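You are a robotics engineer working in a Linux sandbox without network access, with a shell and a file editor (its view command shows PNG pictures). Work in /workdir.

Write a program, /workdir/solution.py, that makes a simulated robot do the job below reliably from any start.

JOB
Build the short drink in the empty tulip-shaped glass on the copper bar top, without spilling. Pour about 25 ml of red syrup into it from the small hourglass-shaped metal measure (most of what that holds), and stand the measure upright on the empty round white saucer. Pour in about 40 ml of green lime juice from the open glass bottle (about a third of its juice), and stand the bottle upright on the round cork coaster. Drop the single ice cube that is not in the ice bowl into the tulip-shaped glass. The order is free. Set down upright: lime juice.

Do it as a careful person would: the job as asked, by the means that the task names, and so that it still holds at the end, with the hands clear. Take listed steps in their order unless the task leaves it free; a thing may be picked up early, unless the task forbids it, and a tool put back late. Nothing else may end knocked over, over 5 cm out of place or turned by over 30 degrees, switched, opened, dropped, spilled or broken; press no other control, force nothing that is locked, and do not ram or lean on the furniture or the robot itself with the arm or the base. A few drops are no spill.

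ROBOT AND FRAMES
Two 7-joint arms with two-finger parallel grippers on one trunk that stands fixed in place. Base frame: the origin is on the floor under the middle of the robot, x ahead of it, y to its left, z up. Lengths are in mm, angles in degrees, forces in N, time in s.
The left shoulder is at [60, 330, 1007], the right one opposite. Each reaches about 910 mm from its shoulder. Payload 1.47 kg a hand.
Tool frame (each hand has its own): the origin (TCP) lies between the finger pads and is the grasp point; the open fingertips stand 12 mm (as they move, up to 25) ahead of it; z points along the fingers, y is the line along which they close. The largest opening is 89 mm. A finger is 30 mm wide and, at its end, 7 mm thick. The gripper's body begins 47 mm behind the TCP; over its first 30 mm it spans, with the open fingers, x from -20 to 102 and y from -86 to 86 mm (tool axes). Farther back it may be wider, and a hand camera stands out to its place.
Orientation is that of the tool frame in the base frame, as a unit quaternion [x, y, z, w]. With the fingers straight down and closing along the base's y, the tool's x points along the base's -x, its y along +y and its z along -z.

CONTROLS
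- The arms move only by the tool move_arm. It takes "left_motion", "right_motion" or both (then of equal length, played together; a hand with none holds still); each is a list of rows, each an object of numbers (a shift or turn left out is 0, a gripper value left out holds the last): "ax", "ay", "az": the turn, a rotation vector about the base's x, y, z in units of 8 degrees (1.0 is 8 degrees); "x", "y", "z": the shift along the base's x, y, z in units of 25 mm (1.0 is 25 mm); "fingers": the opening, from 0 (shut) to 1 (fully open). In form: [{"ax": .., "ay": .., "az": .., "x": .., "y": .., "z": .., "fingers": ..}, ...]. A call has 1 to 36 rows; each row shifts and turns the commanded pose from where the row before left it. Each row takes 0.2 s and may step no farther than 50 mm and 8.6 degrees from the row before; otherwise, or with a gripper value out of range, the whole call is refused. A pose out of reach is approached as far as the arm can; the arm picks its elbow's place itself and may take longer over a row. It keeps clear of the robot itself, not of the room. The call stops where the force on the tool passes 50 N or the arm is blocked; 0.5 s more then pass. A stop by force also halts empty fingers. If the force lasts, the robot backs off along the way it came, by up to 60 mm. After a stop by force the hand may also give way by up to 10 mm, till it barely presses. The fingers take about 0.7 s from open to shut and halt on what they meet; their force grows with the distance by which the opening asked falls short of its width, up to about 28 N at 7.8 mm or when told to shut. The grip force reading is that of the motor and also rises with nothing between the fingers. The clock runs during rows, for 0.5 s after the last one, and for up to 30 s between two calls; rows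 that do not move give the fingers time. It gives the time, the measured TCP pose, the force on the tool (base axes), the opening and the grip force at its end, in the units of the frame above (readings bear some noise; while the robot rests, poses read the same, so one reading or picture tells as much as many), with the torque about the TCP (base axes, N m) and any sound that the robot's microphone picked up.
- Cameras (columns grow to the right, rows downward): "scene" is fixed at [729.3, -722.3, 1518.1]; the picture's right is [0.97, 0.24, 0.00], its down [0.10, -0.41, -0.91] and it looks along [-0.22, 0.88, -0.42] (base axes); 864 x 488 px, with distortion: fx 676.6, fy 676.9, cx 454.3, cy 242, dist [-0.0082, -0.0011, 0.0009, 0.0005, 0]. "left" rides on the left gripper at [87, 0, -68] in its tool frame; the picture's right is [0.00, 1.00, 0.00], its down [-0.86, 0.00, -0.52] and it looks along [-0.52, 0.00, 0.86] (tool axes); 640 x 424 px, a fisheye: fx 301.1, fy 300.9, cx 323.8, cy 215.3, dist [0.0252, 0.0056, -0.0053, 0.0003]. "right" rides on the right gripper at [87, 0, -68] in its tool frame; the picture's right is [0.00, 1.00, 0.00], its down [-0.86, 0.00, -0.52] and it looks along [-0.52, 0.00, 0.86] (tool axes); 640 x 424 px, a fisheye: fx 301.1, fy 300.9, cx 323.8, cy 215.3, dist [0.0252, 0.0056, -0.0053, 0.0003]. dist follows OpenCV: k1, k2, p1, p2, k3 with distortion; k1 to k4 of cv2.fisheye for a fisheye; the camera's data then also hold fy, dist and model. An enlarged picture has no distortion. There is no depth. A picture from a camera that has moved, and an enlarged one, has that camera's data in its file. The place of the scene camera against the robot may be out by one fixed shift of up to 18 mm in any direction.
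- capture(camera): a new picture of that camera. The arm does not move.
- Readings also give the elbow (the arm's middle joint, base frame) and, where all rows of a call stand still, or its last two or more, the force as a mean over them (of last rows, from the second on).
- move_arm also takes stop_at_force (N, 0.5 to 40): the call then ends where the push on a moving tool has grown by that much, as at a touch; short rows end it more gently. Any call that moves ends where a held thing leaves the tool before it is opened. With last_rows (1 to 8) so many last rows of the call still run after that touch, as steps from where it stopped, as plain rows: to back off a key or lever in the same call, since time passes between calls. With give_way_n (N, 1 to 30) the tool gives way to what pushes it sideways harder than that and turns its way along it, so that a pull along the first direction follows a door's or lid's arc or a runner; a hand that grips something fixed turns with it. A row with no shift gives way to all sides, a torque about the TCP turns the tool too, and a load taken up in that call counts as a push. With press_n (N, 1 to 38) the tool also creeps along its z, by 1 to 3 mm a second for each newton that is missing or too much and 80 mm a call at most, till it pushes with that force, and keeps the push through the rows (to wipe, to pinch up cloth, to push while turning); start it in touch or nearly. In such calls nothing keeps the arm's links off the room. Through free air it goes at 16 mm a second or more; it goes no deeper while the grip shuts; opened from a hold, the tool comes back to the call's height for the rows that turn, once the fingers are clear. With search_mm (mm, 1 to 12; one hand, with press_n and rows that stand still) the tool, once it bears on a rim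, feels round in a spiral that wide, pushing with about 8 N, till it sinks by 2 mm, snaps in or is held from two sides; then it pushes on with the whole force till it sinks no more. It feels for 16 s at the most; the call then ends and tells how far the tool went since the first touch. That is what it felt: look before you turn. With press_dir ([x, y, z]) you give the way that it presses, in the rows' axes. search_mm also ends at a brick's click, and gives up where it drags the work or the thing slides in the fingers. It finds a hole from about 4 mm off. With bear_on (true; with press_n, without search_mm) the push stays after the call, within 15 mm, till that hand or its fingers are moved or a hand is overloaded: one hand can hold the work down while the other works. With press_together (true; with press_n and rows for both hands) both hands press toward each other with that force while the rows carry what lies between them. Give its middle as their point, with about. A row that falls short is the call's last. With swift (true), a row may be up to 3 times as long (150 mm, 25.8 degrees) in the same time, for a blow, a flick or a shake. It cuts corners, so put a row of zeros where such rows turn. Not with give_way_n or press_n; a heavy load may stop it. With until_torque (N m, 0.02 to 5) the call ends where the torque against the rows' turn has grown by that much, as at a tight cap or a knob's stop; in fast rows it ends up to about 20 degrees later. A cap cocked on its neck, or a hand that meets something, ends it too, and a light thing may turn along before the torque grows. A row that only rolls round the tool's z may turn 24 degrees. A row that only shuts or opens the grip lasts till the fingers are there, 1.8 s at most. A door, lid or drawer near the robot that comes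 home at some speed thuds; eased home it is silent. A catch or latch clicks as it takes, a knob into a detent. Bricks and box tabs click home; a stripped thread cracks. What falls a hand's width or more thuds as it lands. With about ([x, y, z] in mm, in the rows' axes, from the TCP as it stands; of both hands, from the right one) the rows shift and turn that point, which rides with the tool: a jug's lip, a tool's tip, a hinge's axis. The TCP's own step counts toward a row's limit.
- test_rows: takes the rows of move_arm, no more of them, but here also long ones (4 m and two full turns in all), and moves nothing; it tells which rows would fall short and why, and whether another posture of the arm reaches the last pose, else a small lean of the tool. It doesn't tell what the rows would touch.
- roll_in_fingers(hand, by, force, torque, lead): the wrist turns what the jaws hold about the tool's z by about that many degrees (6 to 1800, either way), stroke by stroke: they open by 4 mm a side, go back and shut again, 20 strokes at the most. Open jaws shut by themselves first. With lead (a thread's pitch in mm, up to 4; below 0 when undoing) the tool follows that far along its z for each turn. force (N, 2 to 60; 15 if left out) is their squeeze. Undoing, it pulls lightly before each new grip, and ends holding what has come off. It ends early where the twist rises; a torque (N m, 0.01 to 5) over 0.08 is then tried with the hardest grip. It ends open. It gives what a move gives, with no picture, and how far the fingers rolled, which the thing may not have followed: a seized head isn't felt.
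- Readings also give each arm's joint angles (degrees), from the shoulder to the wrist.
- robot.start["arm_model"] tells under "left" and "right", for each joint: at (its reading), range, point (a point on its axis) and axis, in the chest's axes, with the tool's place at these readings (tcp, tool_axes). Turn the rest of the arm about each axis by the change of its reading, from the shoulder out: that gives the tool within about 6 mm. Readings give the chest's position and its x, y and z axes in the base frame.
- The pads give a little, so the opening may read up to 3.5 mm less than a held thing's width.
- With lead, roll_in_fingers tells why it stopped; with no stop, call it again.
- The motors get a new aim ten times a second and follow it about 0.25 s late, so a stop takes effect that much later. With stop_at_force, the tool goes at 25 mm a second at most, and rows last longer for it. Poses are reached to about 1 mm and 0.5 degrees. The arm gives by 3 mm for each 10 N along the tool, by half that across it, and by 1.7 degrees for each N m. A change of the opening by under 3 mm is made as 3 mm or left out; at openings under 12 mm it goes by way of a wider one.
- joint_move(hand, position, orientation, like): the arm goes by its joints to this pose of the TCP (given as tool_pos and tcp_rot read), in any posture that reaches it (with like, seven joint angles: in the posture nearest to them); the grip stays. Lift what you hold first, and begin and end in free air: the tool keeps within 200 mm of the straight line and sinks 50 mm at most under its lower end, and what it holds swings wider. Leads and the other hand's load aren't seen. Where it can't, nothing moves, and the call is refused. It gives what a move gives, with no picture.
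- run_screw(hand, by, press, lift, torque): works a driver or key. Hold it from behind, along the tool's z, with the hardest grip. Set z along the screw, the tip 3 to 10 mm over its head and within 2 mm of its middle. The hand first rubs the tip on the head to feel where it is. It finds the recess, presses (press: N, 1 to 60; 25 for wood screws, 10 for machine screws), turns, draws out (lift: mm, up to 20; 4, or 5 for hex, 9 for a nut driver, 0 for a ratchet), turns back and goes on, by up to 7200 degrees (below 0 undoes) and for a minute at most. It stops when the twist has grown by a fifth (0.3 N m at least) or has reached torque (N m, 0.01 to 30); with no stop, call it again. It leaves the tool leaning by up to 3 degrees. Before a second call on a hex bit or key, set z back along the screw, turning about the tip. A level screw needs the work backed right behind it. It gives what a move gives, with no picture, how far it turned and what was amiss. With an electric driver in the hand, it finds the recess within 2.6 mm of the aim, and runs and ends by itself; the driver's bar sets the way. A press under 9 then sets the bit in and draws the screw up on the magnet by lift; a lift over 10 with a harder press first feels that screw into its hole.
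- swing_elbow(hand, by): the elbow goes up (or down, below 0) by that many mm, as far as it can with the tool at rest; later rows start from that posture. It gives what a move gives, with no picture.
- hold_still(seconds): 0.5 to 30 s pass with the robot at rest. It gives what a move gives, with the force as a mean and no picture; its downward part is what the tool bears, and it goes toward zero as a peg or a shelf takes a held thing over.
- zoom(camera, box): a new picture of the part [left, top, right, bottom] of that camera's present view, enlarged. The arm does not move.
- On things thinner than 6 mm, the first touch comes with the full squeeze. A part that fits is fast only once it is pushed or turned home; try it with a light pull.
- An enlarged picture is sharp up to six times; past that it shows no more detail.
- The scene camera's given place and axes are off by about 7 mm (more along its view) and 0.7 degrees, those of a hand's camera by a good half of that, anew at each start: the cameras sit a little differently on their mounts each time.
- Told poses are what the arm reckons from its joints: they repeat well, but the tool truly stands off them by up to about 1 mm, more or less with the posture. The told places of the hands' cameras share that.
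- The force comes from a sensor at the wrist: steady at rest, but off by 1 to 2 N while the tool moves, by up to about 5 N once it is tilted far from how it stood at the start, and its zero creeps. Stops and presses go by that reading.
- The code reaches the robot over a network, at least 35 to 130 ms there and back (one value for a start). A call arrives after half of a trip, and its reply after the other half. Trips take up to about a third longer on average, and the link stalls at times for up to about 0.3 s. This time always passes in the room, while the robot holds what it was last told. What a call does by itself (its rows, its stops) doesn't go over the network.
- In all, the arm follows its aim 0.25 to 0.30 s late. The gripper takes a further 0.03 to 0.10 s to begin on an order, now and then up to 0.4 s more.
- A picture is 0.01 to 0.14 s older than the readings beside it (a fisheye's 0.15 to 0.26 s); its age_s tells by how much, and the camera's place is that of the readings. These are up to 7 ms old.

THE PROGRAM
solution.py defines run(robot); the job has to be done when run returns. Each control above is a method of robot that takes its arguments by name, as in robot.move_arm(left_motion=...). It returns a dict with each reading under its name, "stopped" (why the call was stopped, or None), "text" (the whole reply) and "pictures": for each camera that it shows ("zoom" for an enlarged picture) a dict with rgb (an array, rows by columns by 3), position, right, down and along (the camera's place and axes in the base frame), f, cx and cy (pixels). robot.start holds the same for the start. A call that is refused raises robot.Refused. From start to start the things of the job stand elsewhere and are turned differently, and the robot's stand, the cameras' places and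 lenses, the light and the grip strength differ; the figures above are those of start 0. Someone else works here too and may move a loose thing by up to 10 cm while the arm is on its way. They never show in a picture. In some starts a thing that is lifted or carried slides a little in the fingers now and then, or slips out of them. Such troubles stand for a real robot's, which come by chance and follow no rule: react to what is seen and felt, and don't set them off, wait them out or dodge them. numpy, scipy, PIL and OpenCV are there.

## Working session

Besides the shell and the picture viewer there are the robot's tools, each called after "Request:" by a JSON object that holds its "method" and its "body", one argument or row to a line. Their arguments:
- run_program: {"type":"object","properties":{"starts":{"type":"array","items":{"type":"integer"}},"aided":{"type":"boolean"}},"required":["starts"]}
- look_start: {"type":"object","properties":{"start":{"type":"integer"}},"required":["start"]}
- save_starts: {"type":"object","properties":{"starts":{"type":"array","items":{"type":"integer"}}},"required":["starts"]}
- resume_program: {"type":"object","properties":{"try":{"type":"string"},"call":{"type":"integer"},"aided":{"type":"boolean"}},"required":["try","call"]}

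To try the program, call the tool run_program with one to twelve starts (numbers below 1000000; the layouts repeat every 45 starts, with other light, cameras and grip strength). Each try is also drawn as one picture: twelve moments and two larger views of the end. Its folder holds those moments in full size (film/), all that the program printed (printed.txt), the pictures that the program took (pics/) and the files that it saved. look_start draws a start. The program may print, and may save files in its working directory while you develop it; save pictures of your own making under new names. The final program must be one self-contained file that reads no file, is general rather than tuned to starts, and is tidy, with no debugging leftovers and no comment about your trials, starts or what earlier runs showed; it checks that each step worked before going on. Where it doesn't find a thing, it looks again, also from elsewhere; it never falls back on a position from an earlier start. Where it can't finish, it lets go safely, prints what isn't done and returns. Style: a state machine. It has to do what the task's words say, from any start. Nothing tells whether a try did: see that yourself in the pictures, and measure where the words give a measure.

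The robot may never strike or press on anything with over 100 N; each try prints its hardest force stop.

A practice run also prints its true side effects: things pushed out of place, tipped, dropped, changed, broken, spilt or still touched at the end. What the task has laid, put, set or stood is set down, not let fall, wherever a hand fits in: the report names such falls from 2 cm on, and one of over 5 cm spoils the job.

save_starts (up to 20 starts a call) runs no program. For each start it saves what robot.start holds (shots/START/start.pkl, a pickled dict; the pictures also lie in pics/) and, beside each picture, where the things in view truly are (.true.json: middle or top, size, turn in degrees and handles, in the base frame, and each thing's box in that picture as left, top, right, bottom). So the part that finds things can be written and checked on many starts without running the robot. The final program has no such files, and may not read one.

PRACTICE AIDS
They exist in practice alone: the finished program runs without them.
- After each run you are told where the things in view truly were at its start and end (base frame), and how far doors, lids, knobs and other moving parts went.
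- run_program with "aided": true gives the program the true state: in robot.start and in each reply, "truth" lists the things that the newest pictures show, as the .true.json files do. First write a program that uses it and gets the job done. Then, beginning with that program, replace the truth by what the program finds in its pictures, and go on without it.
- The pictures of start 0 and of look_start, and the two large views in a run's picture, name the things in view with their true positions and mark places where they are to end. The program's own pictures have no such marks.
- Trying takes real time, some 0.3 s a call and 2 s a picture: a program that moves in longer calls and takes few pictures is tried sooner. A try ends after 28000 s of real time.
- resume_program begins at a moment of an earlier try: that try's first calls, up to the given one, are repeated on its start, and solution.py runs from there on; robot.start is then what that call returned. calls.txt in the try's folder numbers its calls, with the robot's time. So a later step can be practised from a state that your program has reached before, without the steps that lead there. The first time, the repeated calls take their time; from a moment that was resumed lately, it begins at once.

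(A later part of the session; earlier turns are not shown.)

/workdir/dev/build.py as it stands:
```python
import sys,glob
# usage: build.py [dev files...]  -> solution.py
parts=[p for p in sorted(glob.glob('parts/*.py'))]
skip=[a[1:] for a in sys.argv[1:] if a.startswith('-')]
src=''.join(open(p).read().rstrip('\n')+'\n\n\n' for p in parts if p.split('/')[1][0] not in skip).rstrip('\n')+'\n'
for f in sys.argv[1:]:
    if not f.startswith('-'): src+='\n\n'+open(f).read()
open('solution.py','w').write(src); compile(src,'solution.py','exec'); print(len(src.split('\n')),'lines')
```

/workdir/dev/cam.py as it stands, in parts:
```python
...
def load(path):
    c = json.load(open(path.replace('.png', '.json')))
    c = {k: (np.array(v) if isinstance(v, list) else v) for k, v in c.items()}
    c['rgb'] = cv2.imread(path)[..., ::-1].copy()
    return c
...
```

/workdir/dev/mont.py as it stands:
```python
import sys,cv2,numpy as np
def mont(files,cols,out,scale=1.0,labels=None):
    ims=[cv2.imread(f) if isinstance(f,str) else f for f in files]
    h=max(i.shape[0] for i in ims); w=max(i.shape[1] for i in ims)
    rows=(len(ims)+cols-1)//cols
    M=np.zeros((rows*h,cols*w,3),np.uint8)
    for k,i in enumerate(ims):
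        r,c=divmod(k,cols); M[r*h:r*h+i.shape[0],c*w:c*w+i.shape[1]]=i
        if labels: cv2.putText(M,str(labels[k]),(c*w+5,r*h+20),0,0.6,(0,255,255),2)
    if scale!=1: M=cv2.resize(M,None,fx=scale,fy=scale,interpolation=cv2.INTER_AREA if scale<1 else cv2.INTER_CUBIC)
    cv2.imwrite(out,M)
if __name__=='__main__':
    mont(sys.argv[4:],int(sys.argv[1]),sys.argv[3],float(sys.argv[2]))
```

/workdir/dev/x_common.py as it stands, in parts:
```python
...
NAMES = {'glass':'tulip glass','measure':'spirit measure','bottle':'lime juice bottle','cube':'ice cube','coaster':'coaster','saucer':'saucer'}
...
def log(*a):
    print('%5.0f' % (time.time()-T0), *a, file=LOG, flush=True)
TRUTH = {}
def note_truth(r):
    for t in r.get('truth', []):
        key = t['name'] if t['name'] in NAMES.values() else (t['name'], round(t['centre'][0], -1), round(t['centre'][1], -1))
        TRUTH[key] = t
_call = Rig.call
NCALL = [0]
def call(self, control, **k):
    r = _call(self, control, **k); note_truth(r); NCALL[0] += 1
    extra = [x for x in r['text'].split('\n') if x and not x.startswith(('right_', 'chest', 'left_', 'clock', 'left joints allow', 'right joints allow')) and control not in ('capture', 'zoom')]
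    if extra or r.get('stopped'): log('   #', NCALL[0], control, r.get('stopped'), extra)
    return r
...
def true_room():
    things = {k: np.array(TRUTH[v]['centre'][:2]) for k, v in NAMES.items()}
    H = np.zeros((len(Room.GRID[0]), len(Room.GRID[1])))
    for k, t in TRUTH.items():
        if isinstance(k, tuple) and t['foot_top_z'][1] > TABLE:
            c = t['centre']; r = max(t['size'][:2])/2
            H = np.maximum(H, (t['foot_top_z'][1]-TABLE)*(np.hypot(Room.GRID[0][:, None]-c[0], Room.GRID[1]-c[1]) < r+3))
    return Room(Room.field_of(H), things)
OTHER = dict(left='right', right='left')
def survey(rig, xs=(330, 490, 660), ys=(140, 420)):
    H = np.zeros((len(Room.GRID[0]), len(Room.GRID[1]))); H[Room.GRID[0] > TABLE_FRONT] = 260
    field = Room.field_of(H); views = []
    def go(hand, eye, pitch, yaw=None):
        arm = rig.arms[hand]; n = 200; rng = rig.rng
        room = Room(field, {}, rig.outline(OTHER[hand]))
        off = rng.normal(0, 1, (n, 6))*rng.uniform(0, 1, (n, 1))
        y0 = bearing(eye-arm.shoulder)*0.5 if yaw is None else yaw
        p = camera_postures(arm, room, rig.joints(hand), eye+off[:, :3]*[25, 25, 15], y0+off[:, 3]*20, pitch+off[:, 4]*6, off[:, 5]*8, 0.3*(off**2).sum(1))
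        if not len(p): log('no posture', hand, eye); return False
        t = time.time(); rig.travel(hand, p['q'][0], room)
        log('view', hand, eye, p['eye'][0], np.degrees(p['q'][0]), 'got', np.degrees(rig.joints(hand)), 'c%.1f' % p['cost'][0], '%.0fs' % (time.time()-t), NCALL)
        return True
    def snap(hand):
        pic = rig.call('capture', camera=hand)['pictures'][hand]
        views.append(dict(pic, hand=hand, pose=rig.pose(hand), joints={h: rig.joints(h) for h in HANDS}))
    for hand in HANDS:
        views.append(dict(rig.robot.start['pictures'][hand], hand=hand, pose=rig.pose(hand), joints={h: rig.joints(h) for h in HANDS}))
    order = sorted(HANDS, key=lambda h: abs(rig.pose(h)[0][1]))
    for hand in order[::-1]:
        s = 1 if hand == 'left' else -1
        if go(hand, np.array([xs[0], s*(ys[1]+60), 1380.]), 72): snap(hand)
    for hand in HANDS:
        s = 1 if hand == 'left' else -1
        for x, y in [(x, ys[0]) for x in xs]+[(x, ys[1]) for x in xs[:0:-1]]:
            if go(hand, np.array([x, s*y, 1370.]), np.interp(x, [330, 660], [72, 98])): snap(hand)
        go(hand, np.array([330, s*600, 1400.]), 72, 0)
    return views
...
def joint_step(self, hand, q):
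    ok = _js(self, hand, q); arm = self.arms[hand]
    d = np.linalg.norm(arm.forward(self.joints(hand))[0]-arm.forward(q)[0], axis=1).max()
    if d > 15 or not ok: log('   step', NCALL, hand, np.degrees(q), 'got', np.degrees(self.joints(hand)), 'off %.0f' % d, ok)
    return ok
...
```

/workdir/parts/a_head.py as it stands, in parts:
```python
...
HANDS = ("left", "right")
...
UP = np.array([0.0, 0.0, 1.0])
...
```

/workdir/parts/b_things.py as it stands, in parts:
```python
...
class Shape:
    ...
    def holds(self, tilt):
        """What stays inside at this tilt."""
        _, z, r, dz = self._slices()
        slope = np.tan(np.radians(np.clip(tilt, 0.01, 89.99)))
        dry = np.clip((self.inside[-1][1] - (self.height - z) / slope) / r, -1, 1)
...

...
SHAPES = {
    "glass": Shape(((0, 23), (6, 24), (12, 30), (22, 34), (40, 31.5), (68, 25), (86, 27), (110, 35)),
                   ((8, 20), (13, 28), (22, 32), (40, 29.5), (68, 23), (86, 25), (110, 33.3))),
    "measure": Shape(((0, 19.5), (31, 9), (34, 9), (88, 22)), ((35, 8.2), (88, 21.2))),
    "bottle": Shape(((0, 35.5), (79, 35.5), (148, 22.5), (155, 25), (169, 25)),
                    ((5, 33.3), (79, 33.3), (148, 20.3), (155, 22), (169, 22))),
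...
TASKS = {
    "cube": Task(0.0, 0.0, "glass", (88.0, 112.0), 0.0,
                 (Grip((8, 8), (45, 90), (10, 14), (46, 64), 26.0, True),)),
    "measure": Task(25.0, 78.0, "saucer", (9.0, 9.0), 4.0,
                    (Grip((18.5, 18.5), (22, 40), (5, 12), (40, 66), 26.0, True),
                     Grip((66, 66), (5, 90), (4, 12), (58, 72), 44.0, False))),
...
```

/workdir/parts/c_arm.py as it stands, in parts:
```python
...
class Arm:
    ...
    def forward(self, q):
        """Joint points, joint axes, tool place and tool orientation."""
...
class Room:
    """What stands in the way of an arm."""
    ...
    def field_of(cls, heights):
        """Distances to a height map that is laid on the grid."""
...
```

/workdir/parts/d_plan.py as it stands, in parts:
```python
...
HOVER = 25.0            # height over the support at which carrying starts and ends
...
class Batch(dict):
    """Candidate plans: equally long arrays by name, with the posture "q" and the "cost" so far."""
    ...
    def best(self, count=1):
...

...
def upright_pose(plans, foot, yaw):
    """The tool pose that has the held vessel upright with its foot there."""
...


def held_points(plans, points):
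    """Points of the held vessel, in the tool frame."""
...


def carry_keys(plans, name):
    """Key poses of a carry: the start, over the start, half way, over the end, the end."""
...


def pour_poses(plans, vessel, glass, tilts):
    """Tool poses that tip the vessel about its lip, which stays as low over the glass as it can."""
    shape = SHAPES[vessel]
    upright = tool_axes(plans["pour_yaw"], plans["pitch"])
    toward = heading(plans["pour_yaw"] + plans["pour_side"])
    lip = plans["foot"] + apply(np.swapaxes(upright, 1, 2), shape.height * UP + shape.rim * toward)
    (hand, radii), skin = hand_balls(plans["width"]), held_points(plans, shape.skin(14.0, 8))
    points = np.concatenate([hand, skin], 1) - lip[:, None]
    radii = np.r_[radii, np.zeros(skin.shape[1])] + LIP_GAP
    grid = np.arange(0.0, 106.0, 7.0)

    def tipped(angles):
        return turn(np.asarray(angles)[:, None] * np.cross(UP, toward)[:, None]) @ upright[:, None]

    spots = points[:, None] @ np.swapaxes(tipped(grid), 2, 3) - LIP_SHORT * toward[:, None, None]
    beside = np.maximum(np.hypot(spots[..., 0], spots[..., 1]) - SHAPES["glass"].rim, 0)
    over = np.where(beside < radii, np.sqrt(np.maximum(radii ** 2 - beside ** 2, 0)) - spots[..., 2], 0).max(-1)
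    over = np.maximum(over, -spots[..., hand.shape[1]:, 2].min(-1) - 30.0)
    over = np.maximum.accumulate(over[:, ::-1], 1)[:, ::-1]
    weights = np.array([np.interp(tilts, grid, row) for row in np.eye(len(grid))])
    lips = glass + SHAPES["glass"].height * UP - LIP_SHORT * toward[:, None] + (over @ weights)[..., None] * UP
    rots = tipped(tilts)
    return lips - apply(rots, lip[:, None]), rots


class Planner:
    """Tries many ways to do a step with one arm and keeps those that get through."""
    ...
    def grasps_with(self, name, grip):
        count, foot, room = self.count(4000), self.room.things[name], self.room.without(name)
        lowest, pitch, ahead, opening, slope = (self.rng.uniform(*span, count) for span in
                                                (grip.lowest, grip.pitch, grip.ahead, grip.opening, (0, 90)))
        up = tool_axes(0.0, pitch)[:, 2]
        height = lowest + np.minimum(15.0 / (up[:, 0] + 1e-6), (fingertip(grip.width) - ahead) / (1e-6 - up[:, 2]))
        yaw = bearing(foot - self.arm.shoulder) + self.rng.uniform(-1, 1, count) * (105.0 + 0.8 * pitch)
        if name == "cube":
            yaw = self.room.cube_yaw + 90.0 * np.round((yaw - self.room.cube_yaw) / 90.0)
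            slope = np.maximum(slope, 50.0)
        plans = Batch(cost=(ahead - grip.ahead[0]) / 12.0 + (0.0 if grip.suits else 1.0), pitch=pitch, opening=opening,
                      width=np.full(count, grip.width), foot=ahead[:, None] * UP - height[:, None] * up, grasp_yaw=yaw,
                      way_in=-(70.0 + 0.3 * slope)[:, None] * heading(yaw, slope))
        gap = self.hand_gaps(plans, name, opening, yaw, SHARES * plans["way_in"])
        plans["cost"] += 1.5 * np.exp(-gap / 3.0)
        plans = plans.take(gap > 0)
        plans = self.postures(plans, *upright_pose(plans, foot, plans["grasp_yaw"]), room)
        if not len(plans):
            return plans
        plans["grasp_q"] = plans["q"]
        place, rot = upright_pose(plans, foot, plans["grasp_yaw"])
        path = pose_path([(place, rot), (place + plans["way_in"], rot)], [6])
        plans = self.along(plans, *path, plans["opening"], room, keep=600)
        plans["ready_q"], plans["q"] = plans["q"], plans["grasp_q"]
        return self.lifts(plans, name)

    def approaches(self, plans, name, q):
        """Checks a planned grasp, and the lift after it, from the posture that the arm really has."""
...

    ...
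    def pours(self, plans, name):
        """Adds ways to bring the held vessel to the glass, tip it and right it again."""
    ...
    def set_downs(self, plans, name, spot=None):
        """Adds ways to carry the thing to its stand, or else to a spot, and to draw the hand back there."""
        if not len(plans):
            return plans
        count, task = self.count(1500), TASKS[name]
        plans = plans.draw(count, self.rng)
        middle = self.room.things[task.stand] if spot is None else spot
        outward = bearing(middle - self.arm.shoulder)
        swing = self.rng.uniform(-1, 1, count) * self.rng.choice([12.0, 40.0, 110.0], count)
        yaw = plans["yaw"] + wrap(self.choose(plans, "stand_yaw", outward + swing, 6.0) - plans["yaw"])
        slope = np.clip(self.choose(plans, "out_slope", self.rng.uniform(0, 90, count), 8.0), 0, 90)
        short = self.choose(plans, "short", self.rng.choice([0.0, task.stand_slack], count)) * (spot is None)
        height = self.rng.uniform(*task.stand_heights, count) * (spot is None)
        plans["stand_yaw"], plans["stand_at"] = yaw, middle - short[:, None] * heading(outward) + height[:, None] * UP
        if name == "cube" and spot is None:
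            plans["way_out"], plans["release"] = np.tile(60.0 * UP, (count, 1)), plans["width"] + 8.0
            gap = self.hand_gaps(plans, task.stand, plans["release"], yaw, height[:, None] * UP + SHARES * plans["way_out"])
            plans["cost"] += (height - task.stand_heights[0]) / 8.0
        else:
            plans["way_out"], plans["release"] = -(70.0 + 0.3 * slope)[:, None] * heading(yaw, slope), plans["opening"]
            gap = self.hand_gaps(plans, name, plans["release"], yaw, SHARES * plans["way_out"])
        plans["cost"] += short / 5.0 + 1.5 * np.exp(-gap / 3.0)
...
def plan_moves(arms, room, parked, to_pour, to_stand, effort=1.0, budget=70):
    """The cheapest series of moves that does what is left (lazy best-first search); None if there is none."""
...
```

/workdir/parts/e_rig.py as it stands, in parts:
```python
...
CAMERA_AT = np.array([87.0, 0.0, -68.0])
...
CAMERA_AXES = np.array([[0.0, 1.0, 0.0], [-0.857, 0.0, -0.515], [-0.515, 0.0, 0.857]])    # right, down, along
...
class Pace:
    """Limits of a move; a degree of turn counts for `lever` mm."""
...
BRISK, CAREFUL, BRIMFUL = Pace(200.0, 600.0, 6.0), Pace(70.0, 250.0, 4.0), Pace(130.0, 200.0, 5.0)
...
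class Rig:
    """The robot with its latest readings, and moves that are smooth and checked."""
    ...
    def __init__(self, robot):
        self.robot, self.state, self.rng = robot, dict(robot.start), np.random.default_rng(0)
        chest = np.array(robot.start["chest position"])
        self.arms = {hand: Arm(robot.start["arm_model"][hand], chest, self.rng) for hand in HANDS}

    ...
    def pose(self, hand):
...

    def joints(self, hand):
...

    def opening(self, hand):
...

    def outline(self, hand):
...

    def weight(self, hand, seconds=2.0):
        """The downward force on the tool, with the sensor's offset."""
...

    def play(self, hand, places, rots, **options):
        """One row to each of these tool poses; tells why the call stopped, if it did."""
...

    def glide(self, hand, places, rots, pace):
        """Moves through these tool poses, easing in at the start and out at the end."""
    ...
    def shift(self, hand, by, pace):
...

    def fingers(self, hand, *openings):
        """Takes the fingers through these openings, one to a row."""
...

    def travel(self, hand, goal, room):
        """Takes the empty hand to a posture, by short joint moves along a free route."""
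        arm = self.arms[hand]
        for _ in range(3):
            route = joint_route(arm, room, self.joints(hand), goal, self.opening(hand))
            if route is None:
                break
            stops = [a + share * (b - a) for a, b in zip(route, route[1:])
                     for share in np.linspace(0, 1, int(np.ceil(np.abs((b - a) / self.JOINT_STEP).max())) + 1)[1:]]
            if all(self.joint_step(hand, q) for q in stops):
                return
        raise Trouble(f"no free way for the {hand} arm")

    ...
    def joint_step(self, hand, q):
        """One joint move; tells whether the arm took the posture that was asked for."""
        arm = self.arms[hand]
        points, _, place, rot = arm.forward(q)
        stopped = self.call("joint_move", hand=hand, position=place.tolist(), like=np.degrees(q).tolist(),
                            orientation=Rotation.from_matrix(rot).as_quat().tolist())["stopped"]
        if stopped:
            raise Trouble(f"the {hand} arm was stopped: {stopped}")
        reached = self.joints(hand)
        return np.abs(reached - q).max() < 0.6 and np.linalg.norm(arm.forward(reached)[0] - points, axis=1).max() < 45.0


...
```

```bash
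cd /workdir; python3 - <<'EOF'
s=open('dev/x_common.py').read()
s=s.replace("things = {k: np.array(TRUTH[v]['centre'][:2]) for k, v in NAMES.items()}","things = {k: np.r_[TRUTH[v]['centre'][:2], TRUTH[v]['foot_top_z'][0]] for k, v in NAMES.items()}")
s=s.replace("return Room(Room.field_of(H), things)","return Room(Room.field_of(H), things, TRUTH['ice cube']['yaw'])")
s=s.replace("OTHER = dict(left='right', right='left')\n","")
s=s.replace("Room(field, {}, rig.outline(OTHER[hand]))","Room(field, {}, other=rig.outline(OTHER[hand]))")
s=s.replace('''        TRUTH[key] = t''','''        if key in NAMES.values() and key in TRUTH and np.linalg.norm(np.subtract(t['centre'], TRUTH[key]['centre'])) > 1.5 and key not in HELD: log('   MOVED', NCALL, key, TRUTH[key]['centre'], t['centre'])
        TRUTH[key] = t''').replace("TRUTH = {}","TRUTH = {}; HELD = []")
s=s.replace("    for hand in HANDS:\n        views.append","    for hand in HANDS:\n        views.append")
s=s.replace("        log('view',","        if 0: log('view',")
s=s.replace("        go(hand, np.array([330, s*600, 1400.]), 72, 0)","        if go(hand, np.array([330, s*520, 1480.]), 66, -s*35): snap(hand)")
open('dev/x_common.py','w').write(s)
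s=open('parts/e_rig.py').read()
s=s.replace('''            if all(self.joint_step(hand, q) for q in stops):
                return
''','''            if all(self.joint_step(hand, q) < 45.0 for q in stops):
                return
''')
s=s.replace('''        """One joint move; tells whether the arm took the posture that was asked for."""''','''        """One joint move; tells how far the arm ends from the posture that was asked for."""''')
s=s.replace('''        reached = self.joints(hand)
        return np.abs(reached - q).max() < 0.6 and np.linalg.norm(arm.forward(reached)[0] - points, axis=1).max() < 45.0''','''        reached = self.joints(hand)
        return max(np.linalg.norm(arm.forward(reached)[0] - points, axis=1).max(), 60.0 * np.abs(reached - q).max())''')
open('parts/e_rig.py','w').write(s)
s=open('dev/x_common.py').read()
s=s.replace("if d > 15 or not ok:","if ok > 15:").replace("'off %.0f' % d, ok)","'off %.0f %.0f' % (d, ok))")
open('dev/x_common.py','w').write(s)
EOF
cat > dev/x_pour.py <<'EOF'
def zoom_at(rig, cam, point, half):
    pic = rig.robot.start['pictures'][cam]
    if cam == 'scene':
        X = np.array([pic['right'], pic['down'], pic['along']]) @ (point-pic['position'])
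        u, v = pic['f']*X[:2]/X[2]+[pic['cx'], pic['cy']]
    else:
        p, R = rig.pose(cam); X = CAMERA_AXES @ (R.T @ (point-p)-CAMERA_AT)
        r = np.hypot(*X[:2]); u, v = pic['f']*np.arctan2(r, X[2])*X[:2]/r+[pic['cx'], pic['cy']]
    r = half*pic['f']/np.linalg.norm(X); h, w = pic['rgb'].shape[:2]
    try: return rig.call('zoom', camera=cam, box=np.clip([u-r, v-r, u+r, v+r], 0, [w, h, w, h]).tolist())['pictures']['zoom']
    except Trouble as e: log(e)

def tr(name):
    t = TRUTH[NAMES[name]]; return name, t['centre'], 'tilt', t['tilt']

SHOTS = []
def shoot(rig, tag, hand, pic=None, **k):
    pic = rig.call('capture', camera=hand)['pictures'][hand] if pic is None else pic
    SHOTS.append(dict(pic, tag=tag, hand=hand, pose=rig.pose(hand) if hand in HANDS else None, joints={h: rig.joints(h) for h in HANDS}, openings={h: rig.opening(h) for h in HANDS}, truth={k: TRUTH[v] for k, v in NAMES.items()}, **k))

def in_hand(rig, hand, plan, v):
    p, R = rig.pose(hand); t = TRUTH[NAMES[v]]
    return R.T@(t['centre']-p)-held_points(plan, SHAPES[v].height/2*UP[None])[0, 0], 'tilt', t['tilt'], 'open', rig.opening(hand)

def run(robot):
    try: run2(robot)
    finally: pickle.dump(SHOTS, open('shots.pkl', 'wb'))

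def run2(robot):
    rig = Rig(robot); note_truth(robot.start)
    views = survey(rig); pickle.dump((views, TRUTH), open('survey.pkl', 'wb'))
    room = true_room(); log(room.things)
    parked = {h: rig.outline(h) for h in HANDS}; park_q = {h: rig.joints(h) for h in HANDS}
    moves = plan_moves(rig.arms, room, parked, ['measure', 'bottle'], TASKS)
    for m in moves:
        hand, plan, v = m.hand, m.plan, m.name; other = OTHER[hand]; arm = rig.arms[hand]
        room = replace(room, other=rig.outline(other))
        log('MOVE', v, hand, m.pours, m.spot, {k: np.round(plan[k][0], 1).tolist() for k in ('cost', 'pitch', 'opening', 'foot', 'grasp_yaw', 'way_in', 'pour_yaw', 'pour_side', 'stand_yaw', 'stand_at') if k in plan})
        rig.fingers(hand, plan['opening'][0], plan['opening'][0])
        rig.travel(hand, plan['ready_q'][0], room)
        log('again', [round(rig.joint_step(hand, plan['ready_q'][0]+rig.rng.normal(0, 0.002, 7))) for _ in range(3)])
        shoot(rig, 'ready '+v, hand); shoot(rig, 'ready '+v, other)
        room = replace(true_room(), field=room.field, other=room.other)
        planner = Planner(arm, room, 0.3, plan)
        plan = planner.approaches(plan, v, rig.joints(hand)); log('approach cost', plan['cost'])
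        foot = room.things[v]; place, rot = upright_pose(plan, foot, plan['grasp_yaw'])
        rig.glide(hand, place+plan['way_in']*0.5, rot, CAREFUL); shoot(rig, 'half '+v, hand)
        rig.glide(hand, place, rot, CAREFUL); shoot(rig, 'at '+v, hand)
        log('at grasp', NCALL, rig.pose(hand)[0]-place[0], np.degrees(rig.joints(hand)-planner.hint['grasp_q'][0]), tr(v))
        w0 = rig.weight(hand); HELD[:] = [NAMES[v]]
        w = plan['width'][0]
        rig.fingers(hand, *np.arange(min(w+9, plan['opening'][0]), w-9, -3.2), 0, 0)
        shoot(rig, 'closed '+v, hand); log('closed', NCALL, rig.state[hand+'_gripper_force'], rig.state[hand+'_wrist_force'], in_hand(rig, hand, plan, v))
        rig.shift(hand, HOVER*UP, BRIMFUL)
        w1 = rig.weight(hand); shoot(rig, 'lifted '+v, hand); log('lifted', NCALL, 'weight %.3f' % (w1-w0), in_hand(rig, hand, plan, v))
        def carry(name):
            keys = carry_keys(plan, name)
            for ks in (keys[1:2], keys[2:4], keys[4:]):
                rig.glide(hand, np.concatenate([k[0] for k in ks]), np.concatenate([k[1] for k in ks]), BRIMFUL)
                shoot(rig, 'carry '+v, hand); log('  carried', NCALL, in_hand(rig, hand, plan, v))
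        def now(): return Batch(plan, q=rig.joints(hand)[None], cost=np.zeros(1), at=at[None], yaw=yaw)
        at, yaw = foot+HOVER*UP, plan['grasp_yaw']
        if m.pours:
            glass = room.things['glass']
            plan = planner.set_downs(planner.pours(now(), v), v, m.spot).best(); log('replanned', plan['cost'])
            carry('pour'); at, yaw = plan['pour_feet'][0, -1], plan['pour_yaw']
            log('at pour', NCALL, np.degrees(rig.joints(hand)-plan['pour_q'][0]))
            shoot(rig, 'prepour '+v, other); shoot(rig, 'prepour zoom '+v, other, zoom_at(rig, other, glass+70*UP, 120))
            tilts = [0, 10, 20, 30, 40, 50, 55, 60] if v == 'measure' else [0, 60, 70, 74, 76, 77, 78, 79, 80, 81, 82, 83, 84, 85, 86]
            t0 = 0; wref = None
            for t in tilts:
                places, rots = pour_poses(plan, v, glass, np.linspace(t0, t, 12)[1:]); t0 = t
                rig.glide(hand, places[0], rots[0], Pace(50., 200., 4.) if t > 60 or v == 'measure' else BRIMFUL)
                f0 = -rig.state[hand+'_wrist_force'][2]
                shoot(rig, 'tilt '+v, 'scene', zoom_at(rig, 'scene', glass+80*UP, 100), tilt=t)
                w = rig.weight(hand, 1.0); wref = w if wref is None else wref; w2 = rig.weight(hand, 1.0); w3 = rig.weight(hand, 1.0)
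                shoot(rig, 'tilt '+v, hand, tilt=t)
                log('tilt', t, NCALL, 'w %.3f %.3f %.3f %.3f' % (f0-wref, w-wref, w2-wref, w3-wref), 'holds %.1f' % SHAPES[v].holds(t), in_hand(rig, hand, plan, v))
                if t == 70: w70 = w3
                if v == 'bottle' and t > 70 and w70-w3 > 0.38: break
            places, rots = pour_poses(plan, v, glass, np.linspace(t0, 0, 12)[1:]); rig.glide(hand, places[0], rots[0], BRIMFUL)
            log('back', 'w %.3f' % (rig.weight(hand)-wref))
            shoot(rig, 'after '+v, 'scene', zoom_at(rig, 'scene', glass+55*UP, 70)); shoot(rig, 'after '+v, hand)
            planner.hint = plan
        plan = planner.set_downs(now(), v, m.spot).best(); log('replanned', plan['cost'])
        carry('stand')
        place, rot = upright_pose(plan, plan['stand_at'], plan['stand_yaw'])
        if v == 'cube': rig.glide(hand, place, rot, CAREFUL); shoot(rig, 'drop', hand); shoot(rig, 'drop', 'scene', zoom_at(rig, 'scene', room.things['glass']+80*UP, 100))
        else:
            rig.glide(hand, place+6*UP, rot, CAREFUL)
            st = rig.play(hand, place+np.arange(5, -7, -1.)[:, None]*UP, np.tile(rot, (12, 1, 1)), stop_at_force=3.0)
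            log('down', NCALL, st, rig.pose(hand)[0]-place, rig.state[hand+'_wrist_force'])
        w = rig.opening(hand)
        rig.fingers(hand, w+3, w+7, plan['release'][0], plan['release'][0]); shoot(rig, 'released '+v, hand)
        rig.shift(hand, plan['way_out'][0], CAREFUL); shoot(rig, 'left '+v, hand)
        log('left', NCALL, tr(v), plan['stand_at']); HELD[:] = []
        room.things[v] = plan['stand_at'][0]
        rig.travel(hand, park_q[hand], room); rig.fingers(hand, 89, 89); shoot(rig, 'parked '+v, hand)
    shoot(rig, 'end', 'scene', zoom_at(rig, 'scene', room.things['glass']+55*UP, 70))
EOF
python3 dev/build.py dev/x_common.py dev/x_pour.py
```

```text
1061 lines
```

Request:
{"method": "run_program", "body": {
  "starts": [1],
  "aided": true
}}

```text
start 1: the program ran to its end; ended at 442 s after 327 calls; force stops 0; side effects: none; picture: runs/011_start1/film.png
truly, at the start (base frame, mm): spirit measure middle [456.0, 192.0, 984.0], turned -145.0 degrees; tulip glass middle [492.0, -54.0, 995.0], turned 11.0 degrees; saucer middle [869.0, 243.0, 950.0], turned 94.0 degrees; lime juice bottle middle [563.0, 307.0, 1025.0], turned 102.0 degrees; coaster middle [659.0, 160.0, 943.0], turned 73.0 degrees; ice cube middle [532.0, 47.0, 952.0], turned 57.0 degrees; nozzle cap middle [525.0, -288.0, 1113.0], turned 90.0 degrees; tin lid middle [666.0, -156.0, 1085.0], turned 118.0 degrees; juice cup middle [472.0, -182.0, 975.0], turned 90.0 degrees; mint sprig middle [438.0, 390.0, 1106.0], turned 64.0 degrees; hibiscus syrup bottle middle [525.0, -288.0, 1021.0], turned 90.0 degrees; tea tin middle [666.0, -156.0, 1015.0], turned 118.0 degrees; cocktail strainer middle [418.0, -271.0, 947.0], turned 90.0 degrees; bottle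 cap middle [406.0, 516.0, 1106.0], turned 100.0 degrees; long mocktail middle [438.0, 390.0, 1018.0], turned 90.0 degrees; nozzle cap middle [489.0, 486.0, 1113.0], turned 90.0 degrees
truly, at the end (base frame, mm): spirit measure middle [869.0, 244.0, 990.0], turned -168.0 degrees; tulip glass middle [492.0, -54.0, 995.0], turned 11.0 degrees; saucer middle [869.0, 243.0, 950.0], turned 94.0 degrees; lime juice bottle middle [661.0, 160.0, 1030.0], turned 23.0 degrees; coaster middle [659.0, 160.0, 943.0], turned 73.0 degrees; bottle cap middle [406.0, 516.0, 1106.0], turned 100.0 degrees; mint sprig middle [438.0, 390.0, 1106.0], turned 64.0 degrees; nozzle cap middle [489.0, 486.0, 1113.0], turned 90.0 degrees; glass bottle middle [406.0, 516.0, 1025.0], turned 100.0 degrees; shaker top middle [450.0, -535.0, 1004.0], turned 90.0 degrees; tea carafe middle [460.0, -660.0, 1065.0], turned 90.0 degrees; tea syrup bottle middle [489.0, 486.0, 1021.0], turned 90.0 degrees; nozzle cap middle [525.0, -288.0, 1113.0], turned 90.0 degrees; shaker tin middle [515.0, -420.0, 1027.0], turned 90.0 degrees; long mocktail middle [438.0, 390.0, 1018.0], turned 90.0 degrees; tin lid middle [627.0, 485.0, 1085.0], turned 59.0 degrees
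```

```bash
cd /workdir; cat runs/011_start1/log.txt | cut -c1-220
```

```text
   42 {'glass': array([492., -54., 940.]), 'measure': array([456., 192., 940.]), 'bottle': array([563., 307., 940.]), 'cube': array([532.,  47., 940.]), 'coaster': array([659., 160., 940.]), 'saucer': array([869., 243., 
   67 MOVE measure left True None {'cost': 3.7, 'pitch': 22.7, 'opening': 54.4, 'foot': [-32.1, 0.0, 18.6], 'grasp_yaw': 52.2, 'way_in': [-44.1, -56.9, 15.6], 'pour_yaw': 11.4, 'pour_side': -90.0, 'stand_yaw': 30.7, 'sta
   85 again [7, 7, 7]
   87 approach cost [0.]
   91 at grasp [58] [ 0.   0.1 -0.1] [-7.1  0.4  7.1 -0.4  0.3  0.4  0.1] ('measure', [456.0, 192.0, 984.0], 'tilt', 0)
   96 closed [61] 27.5 [-0.2, -0.7, -0.4] (array([0.3, 0. , 0.2]), 'tilt', 0, 'open', 27.9)
  101 lifted [64] weight 1.030 (array([-0. , -0.4,  0. ]), 'tilt', 0, 'open', 27.9)
  102 replanned [3.4]
  108   carried [66] (array([ 0. , -0.6,  0.4]), 'tilt', 0, 'open', 27.9)
  115   carried [68] (array([ 0.4, -0.7,  0.2]), 'tilt', 0, 'open', 27.9)
  120   carried [70] (array([-0.3,  0.2,  0.1]), 'tilt', 0, 'open', 27.5)
  120 at pour [70] [ 2.3 -0.  -2.5  0.2 -0.1 -0.2  0.2]
  129 tilt 0 [78] w 0.050 0.000 0.000 -0.010 holds 38.3 (array([0. , 0.5, 0.3]), 'tilt', 0, 'open', 27.5)
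  146 tilt 10 [84] w 0.050 -0.010 -0.030 -0.040 holds 33.4 (array([-0.6, -0.5, -0. ]), 'tilt', 10, 'open', 27.5)
  163 tilt 20 [90] w -0.150 -0.130 -0.130 -0.100 holds 28.7 (array([ 0.3,  0.2, -0.6]), 'tilt', 20, 'open', 27.5)
  184 tilt 30 [96] w -0.150 -0.070 -0.060 -0.070 holds 24.2 (array([0.3, 0.1, 0.4]), 'tilt', 30, 'open', 27.5)
  198 tilt 40 [102] w -0.050 -0.050 -0.050 -0.050 holds 19.4 (array([ 0.1, -0.2, -0.4]), 'tilt', 40, 'open', 27.5)
  214 tilt 50 [108] w -0.150 -0.080 -0.070 -0.070 holds 14.1 (array([ 0.6, -0. ,  0.1]), 'tilt', 50, 'open', 27.5)
  229 tilt 55 [114] w -0.150 -0.220 -0.210 -0.220 holds 11.2 (array([-0.4,  0.3, -0.1]), 'tilt', 55, 'open', 27.5)
  241 tilt 60 [120] w -0.150 -0.190 -0.200 -0.180 holds 8.1 (array([-0.1,  0.5,  0.2]), 'tilt', 60, 'open', 27.5)
  249 back w -0.240
  251 replanned [1.3]
  255   carried [126] (array([-0.4,  0.1,  0.3]), 'tilt', 0, 'open', 27.5)
  261   carried [128] (array([-0.5, -0.2,  0.3]), 'tilt', 0, 'open', 27.5)
  266   carried [130] (array([-0.3,  0.3,  0.3]), 'tilt', 0, 'open', 27.5)
  271    # 132 move_arm stopped in row 12 (left hand): the force on the tool changed by as much as was asked; the commanded pose now lies on the row's line, as far along as the tool got ["stopped in row 12 (left hand): t
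  271 down [132] stopped in row 12 (left hand): the force on the tool changed by as much as was asked; the commanded pose now lies on the row's line, as far along as the tool got [[-0.1  0.3 -2.8]] [0.2, -0.8, 0.6]
  276 left [136] ('measure', [869.0, 244.0, 990.0], 'tilt', 0) [[869. 243. 949.]]
  283 MOVE bottle left True None {'cost': 3.8, 'pitch': 13.7, 'opening': 89.0, 'foot': [-55.1, 0.0, 19.0], 'grasp_yaw': 92.1, 'way_in': [1.8, -49.5, 71.0], 'pour_yaw': 33.4, 'pour_side': -90.0, 'stand_yaw': 11.8, 'stand_
  291 again [1, 2, 1]
  293 approach cost [0.2]
  298 at grasp [156] [-0.5 -0.2 -0.4] [-0.4 -0.   0.4 -0.4  0.3  0.3 -0. ] ('bottle', [563.0, 307.0, 1025.0], 'tilt', 0)
  303 closed [159] 27.6 [0.0, -0.5, -0.3] (array([ 0.9, -0.6,  0.1]), 'tilt', 0, 'open', 69.5)
  308 lifted [162] weight 3.380 (array([-0.2,  0. ,  0. ]), 'tilt', 0, 'open', 69.5)
  309 replanned [3.1]
  315   carried [164] (array([-0.4, -0.6,  0.2]), 'tilt', 0, 'open', 69.5)
  322   carried [166] (array([-0.1, -0.3,  0.6]), 'tilt', 0, 'open', 69.5)
  324   carried [168] (array([ 0.5, -0.1,  0.3]), 'tilt', 0, 'open', 69.5)
  324 at pour [168] [-4.2  0.1  3.9  0.   0.1 -0.7  0.2]
  334 tilt 0 [176] w -0.030 0.000 -0.010 0.000 holds 447.7 (array([ 0.6, -0.1,  0.3]), 'tilt', 0, 'open', 69.5)
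  342 tilt 60 [182] w -0.130 -0.070 -0.110 -0.120 holds 378.7 (array([ 0.2, -0.2,  0.3]), 'tilt', 60, 'open', 69.5)
  349 tilt 70 [188] w -0.130 -0.130 -0.140 -0.140 holds 309.3 (array([0.2, 0.5, 0.1]), 'tilt', 70, 'open', 69.5)
  355 tilt 74 [194] w -0.130 -0.180 -0.160 -0.130 holds 257.9 (array([0.5, 0.2, 0.5]), 'tilt', 74, 'open', 69.5)
  363 tilt 76 [200] w -0.030 -0.070 -0.050 -0.040 holds 228.9 (array([ 0.2, -0.1, -0.4]), 'tilt', 76, 'open', 69.5)
  373 tilt 77 [206] w -0.030 0.030 0.030 0.050 holds 214.1 (array([ 0.1,  0.2, -0.3]), 'tilt', 77, 'open', 69.5)
  385 tilt 78 [212] w 0.070 0.140 0.150 0.170 holds 199.3 (array([-0.3, -0.3,  0.7]), 'tilt', 78, 'open', 69.5)
  396 tilt 79 [218] w 0.270 0.200 0.210 0.220 holds 184.4 (array([0.6, 0.5, 0.5]), 'tilt', 79, 'open', 69.5)
  407 tilt 80 [224] w 0.170 0.080 0.070 0.090 holds 169.6 (array([-0.3, -0.3,  0.4]), 'tilt', 80, 'open', 69.5)
  416 tilt 81 [230] w 0.270 0.140 0.150 0.150 holds 155.0 (array([ 0.7, -0.1, -0. ]), 'tilt', 81, 'open', 69.5)
  426 tilt 82 [236] w 0.170 0.180 0.150 0.150 holds 140.5 (array([-0.2, -0.3,  0.3]), 'tilt', 82, 'open', 69.5)
  436 tilt 83 [242] w 0.270 0.260 0.280 0.260 holds 126.2 (array([ 0.4,  0.4, -0.1]), 'tilt', 83, 'open', 69.5)
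  446 tilt 84 [248] w 0.070 0.080 0.060 0.070 holds 112.2 (array([ 0.2,  0. , -0.2]), 'tilt', 84, 'open', 69.5)
  455 tilt 85 [254] w 0.170 0.210 0.180 0.180 holds 98.6 (array([ 0.7,  0.2, -0.2]), 'tilt', 85, 'open', 69.5)
  477 tilt 86 [260] w 0.070 0.110 0.090 0.090 holds 85.3 (array([ 0.4, -0.2, -0.4]), 'tilt', 86, 'open', 69.5)
  496 back w -0.120
  499 replanned [0.9]
  504   carried [266] (array([0.4, 0.3, 0.3]), 'tilt', 0, 'open', 69.5)
  509   carried [268] (array([-0.3,  0.1,  0.5]), 'tilt', 0, 'open', 69.5)
  515   carried [270] (array([-0.1, -0.1,  0.2]), 'tilt', 0, 'open', 69.5)
  520    # 272 move_arm stopped in row 9 (left hand): the force on the tool changed by as much as was asked; the commanded pose now lies on the row's line, as far along as the tool got ["stopped in row 9 (left hand): the
  520 down [272] stopped in row 9 (left hand): the force on the tool changed by as much as was asked; the commanded pose now lies on the row's line, as far along as the tool got [[ 1.3 -0.   0. ]] [-0.2, -0.9, -0.7]
  525 left [276] ('bottle', [661.0, 160.0, 1030.0], 'tilt', 0) [[659. 160. 946.]]
  532 MOVE cube left False None {'cost': 3.2, 'pitch': 45.2, 'opening': 56.3, 'foot': [-20.2, 0.0, 30.5], 'grasp_yaw': -33.0, 'way_in': [-45.8, 29.8, 65.1], 'stand_yaw': -22.5, 'stand_at': [492.0, -54.0, 1031.8]}
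  548 again [2, 2, 1]
  550 approach cost [0.5]
  557 at grasp [299] [-0.8 -0.2 -0.2] [-0.2 -0.6 -0.1  0.1  0.6 -0.7 -0.6] ('cube', [532.0, 47.0, 952.0], 'tilt', 0)
  564 closed [302] 27.0 [-0.3, -0.7, -0.2] (array([ 0.6, -0.2, -0.3]), 'tilt', 0, 'open', 26.0)
  569 lifted [305] weight 0.400 (array([-0.3, -0.3,  0. ]), 'tilt', 0, 'open', 26.0)
  570 replanned [2.5]
  574   carried [307] (array([-0.1,  0.3,  0.3]), 'tilt', 0, 'open', 26.0)
  577   carried [309] (array([ 0.3, -0.1,  0.2]), 'tilt', 1, 'open', 26.0)
  579   carried [311] (array([ 0.7, -0.1,  0.1]), 'tilt', 0, 'open', 26.0)
  592 left [318] ('cube', [497.0, -52.0, 965.0], 'tilt', 0) [[ 492.   -54.  1032.9]]
```

View /workdir/runs/011_start1/film.png

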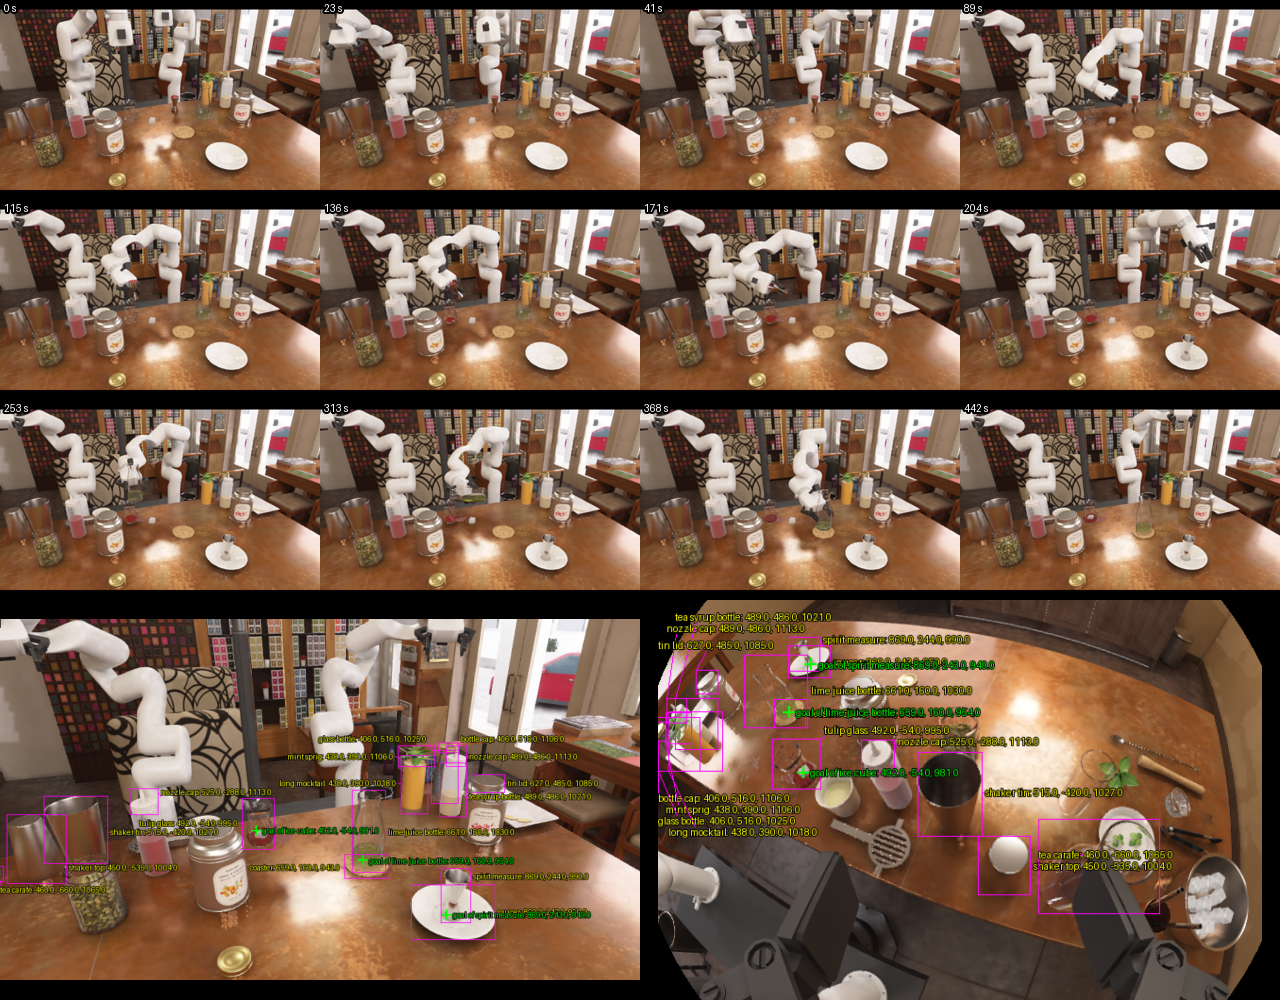

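```bash
cd /workdir; cat > dev/shots.py <<'EOF'
import pickle,sys; sys.path.insert(0,'dev')
from mont import mont
import cv2
# shots.py run tagprefix hand cols scale
S=pickle.load(open(f'runs/{sys.argv[1]}/shots.pkl','rb'))
sel=[s for s in S if any(s['tag'].startswith(t) for t in sys.argv[2].split(',')) and (sys.argv[3]=='any' or (s['hand']=='scene')==(sys.argv[3]=='scene'))]
if len(sys.argv)>6: sel=eval('sel['+sys.argv[6]+']')
ims=[s['rgb'][...,::-1] for s in sel]
if sys.argv[3]=='scene': ims=[i[:,i.shape[1]//2-i.shape[0]//2:i.shape[1]//2+i.shape[0]//2] for i in ims]
mont(ims,int(sys.argv[4]),'view/a.png',float(sys.argv[5]),[s['tag']+' '+str(s.get('tilt','')) for s in sel]); print(len(sel))
EOF
python3 dev/shots.py 011_start1 'tilt m,after m' scene 5 0.75; cp view/a.png view/b.png;  python3 dev/shots.py 011_start1 'tilt b,after b,end,drop' scene 5 0.75 '8:'
```

```text
9
10
```

View /workdir/view/b.png

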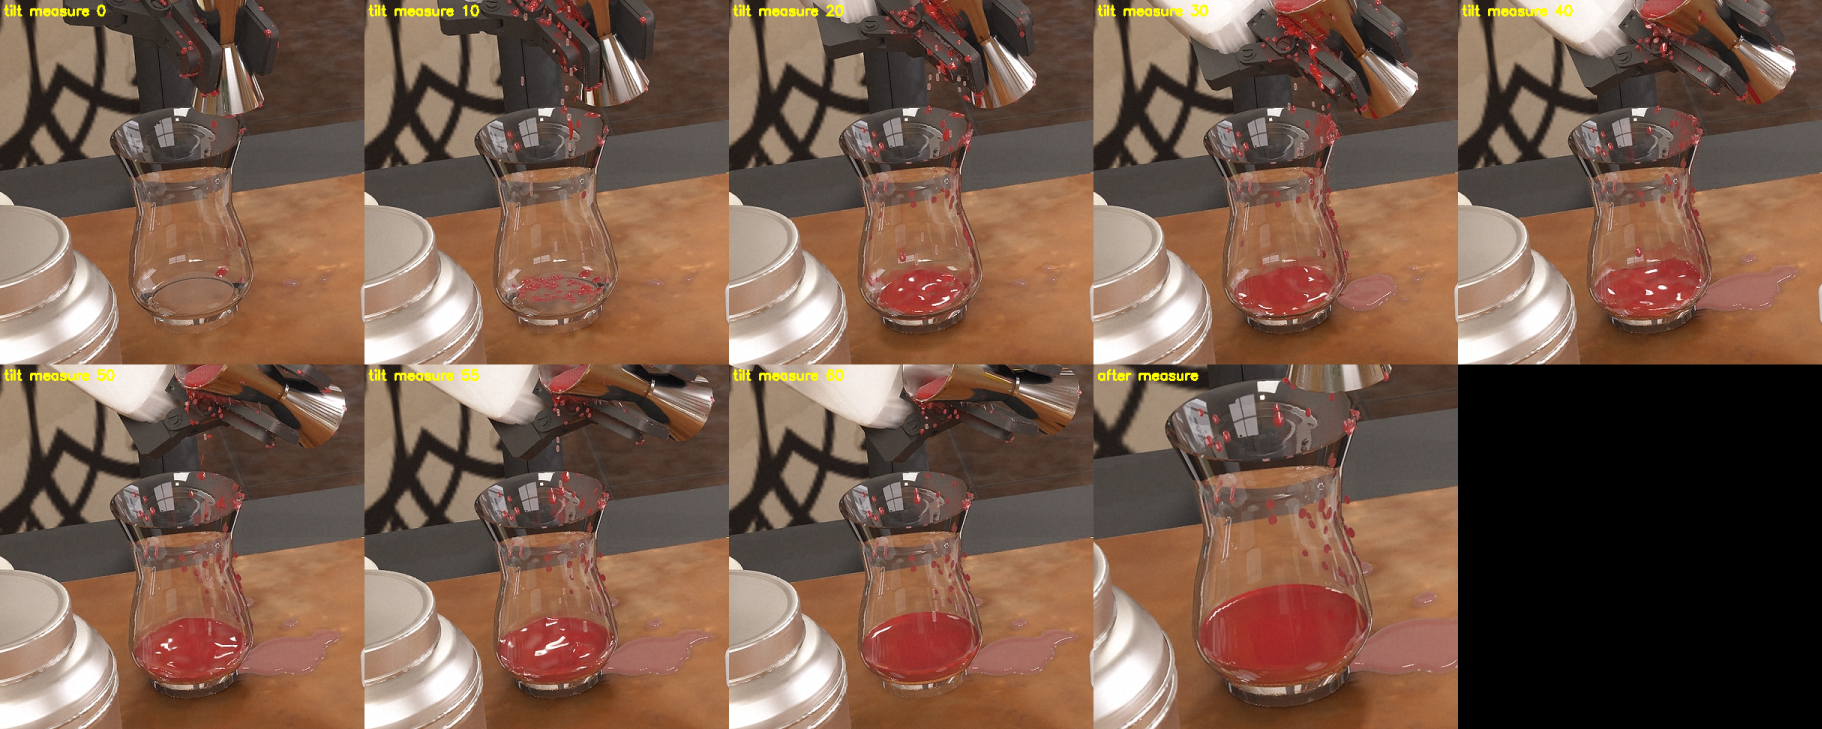

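View /workdir/view/a.png

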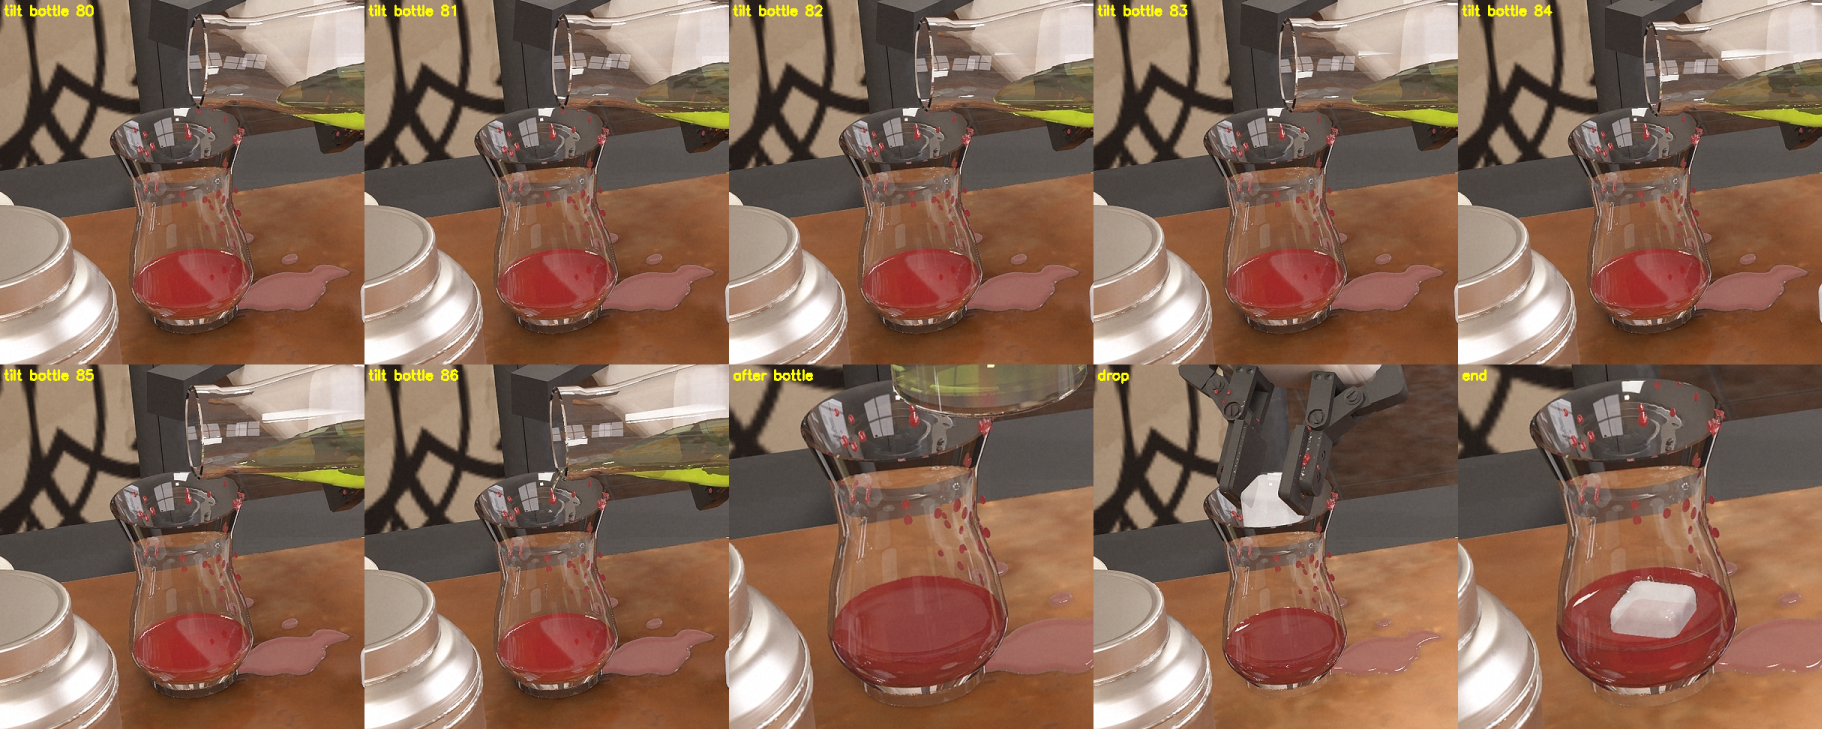

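```bash
cd /workdir; python3 dev/shots.py 011_start1 'ready m,half m,at m,closed m,lifted m,carry m,tilt m,after m' hand 4 0.72 '0:20'
```

```text
20
```

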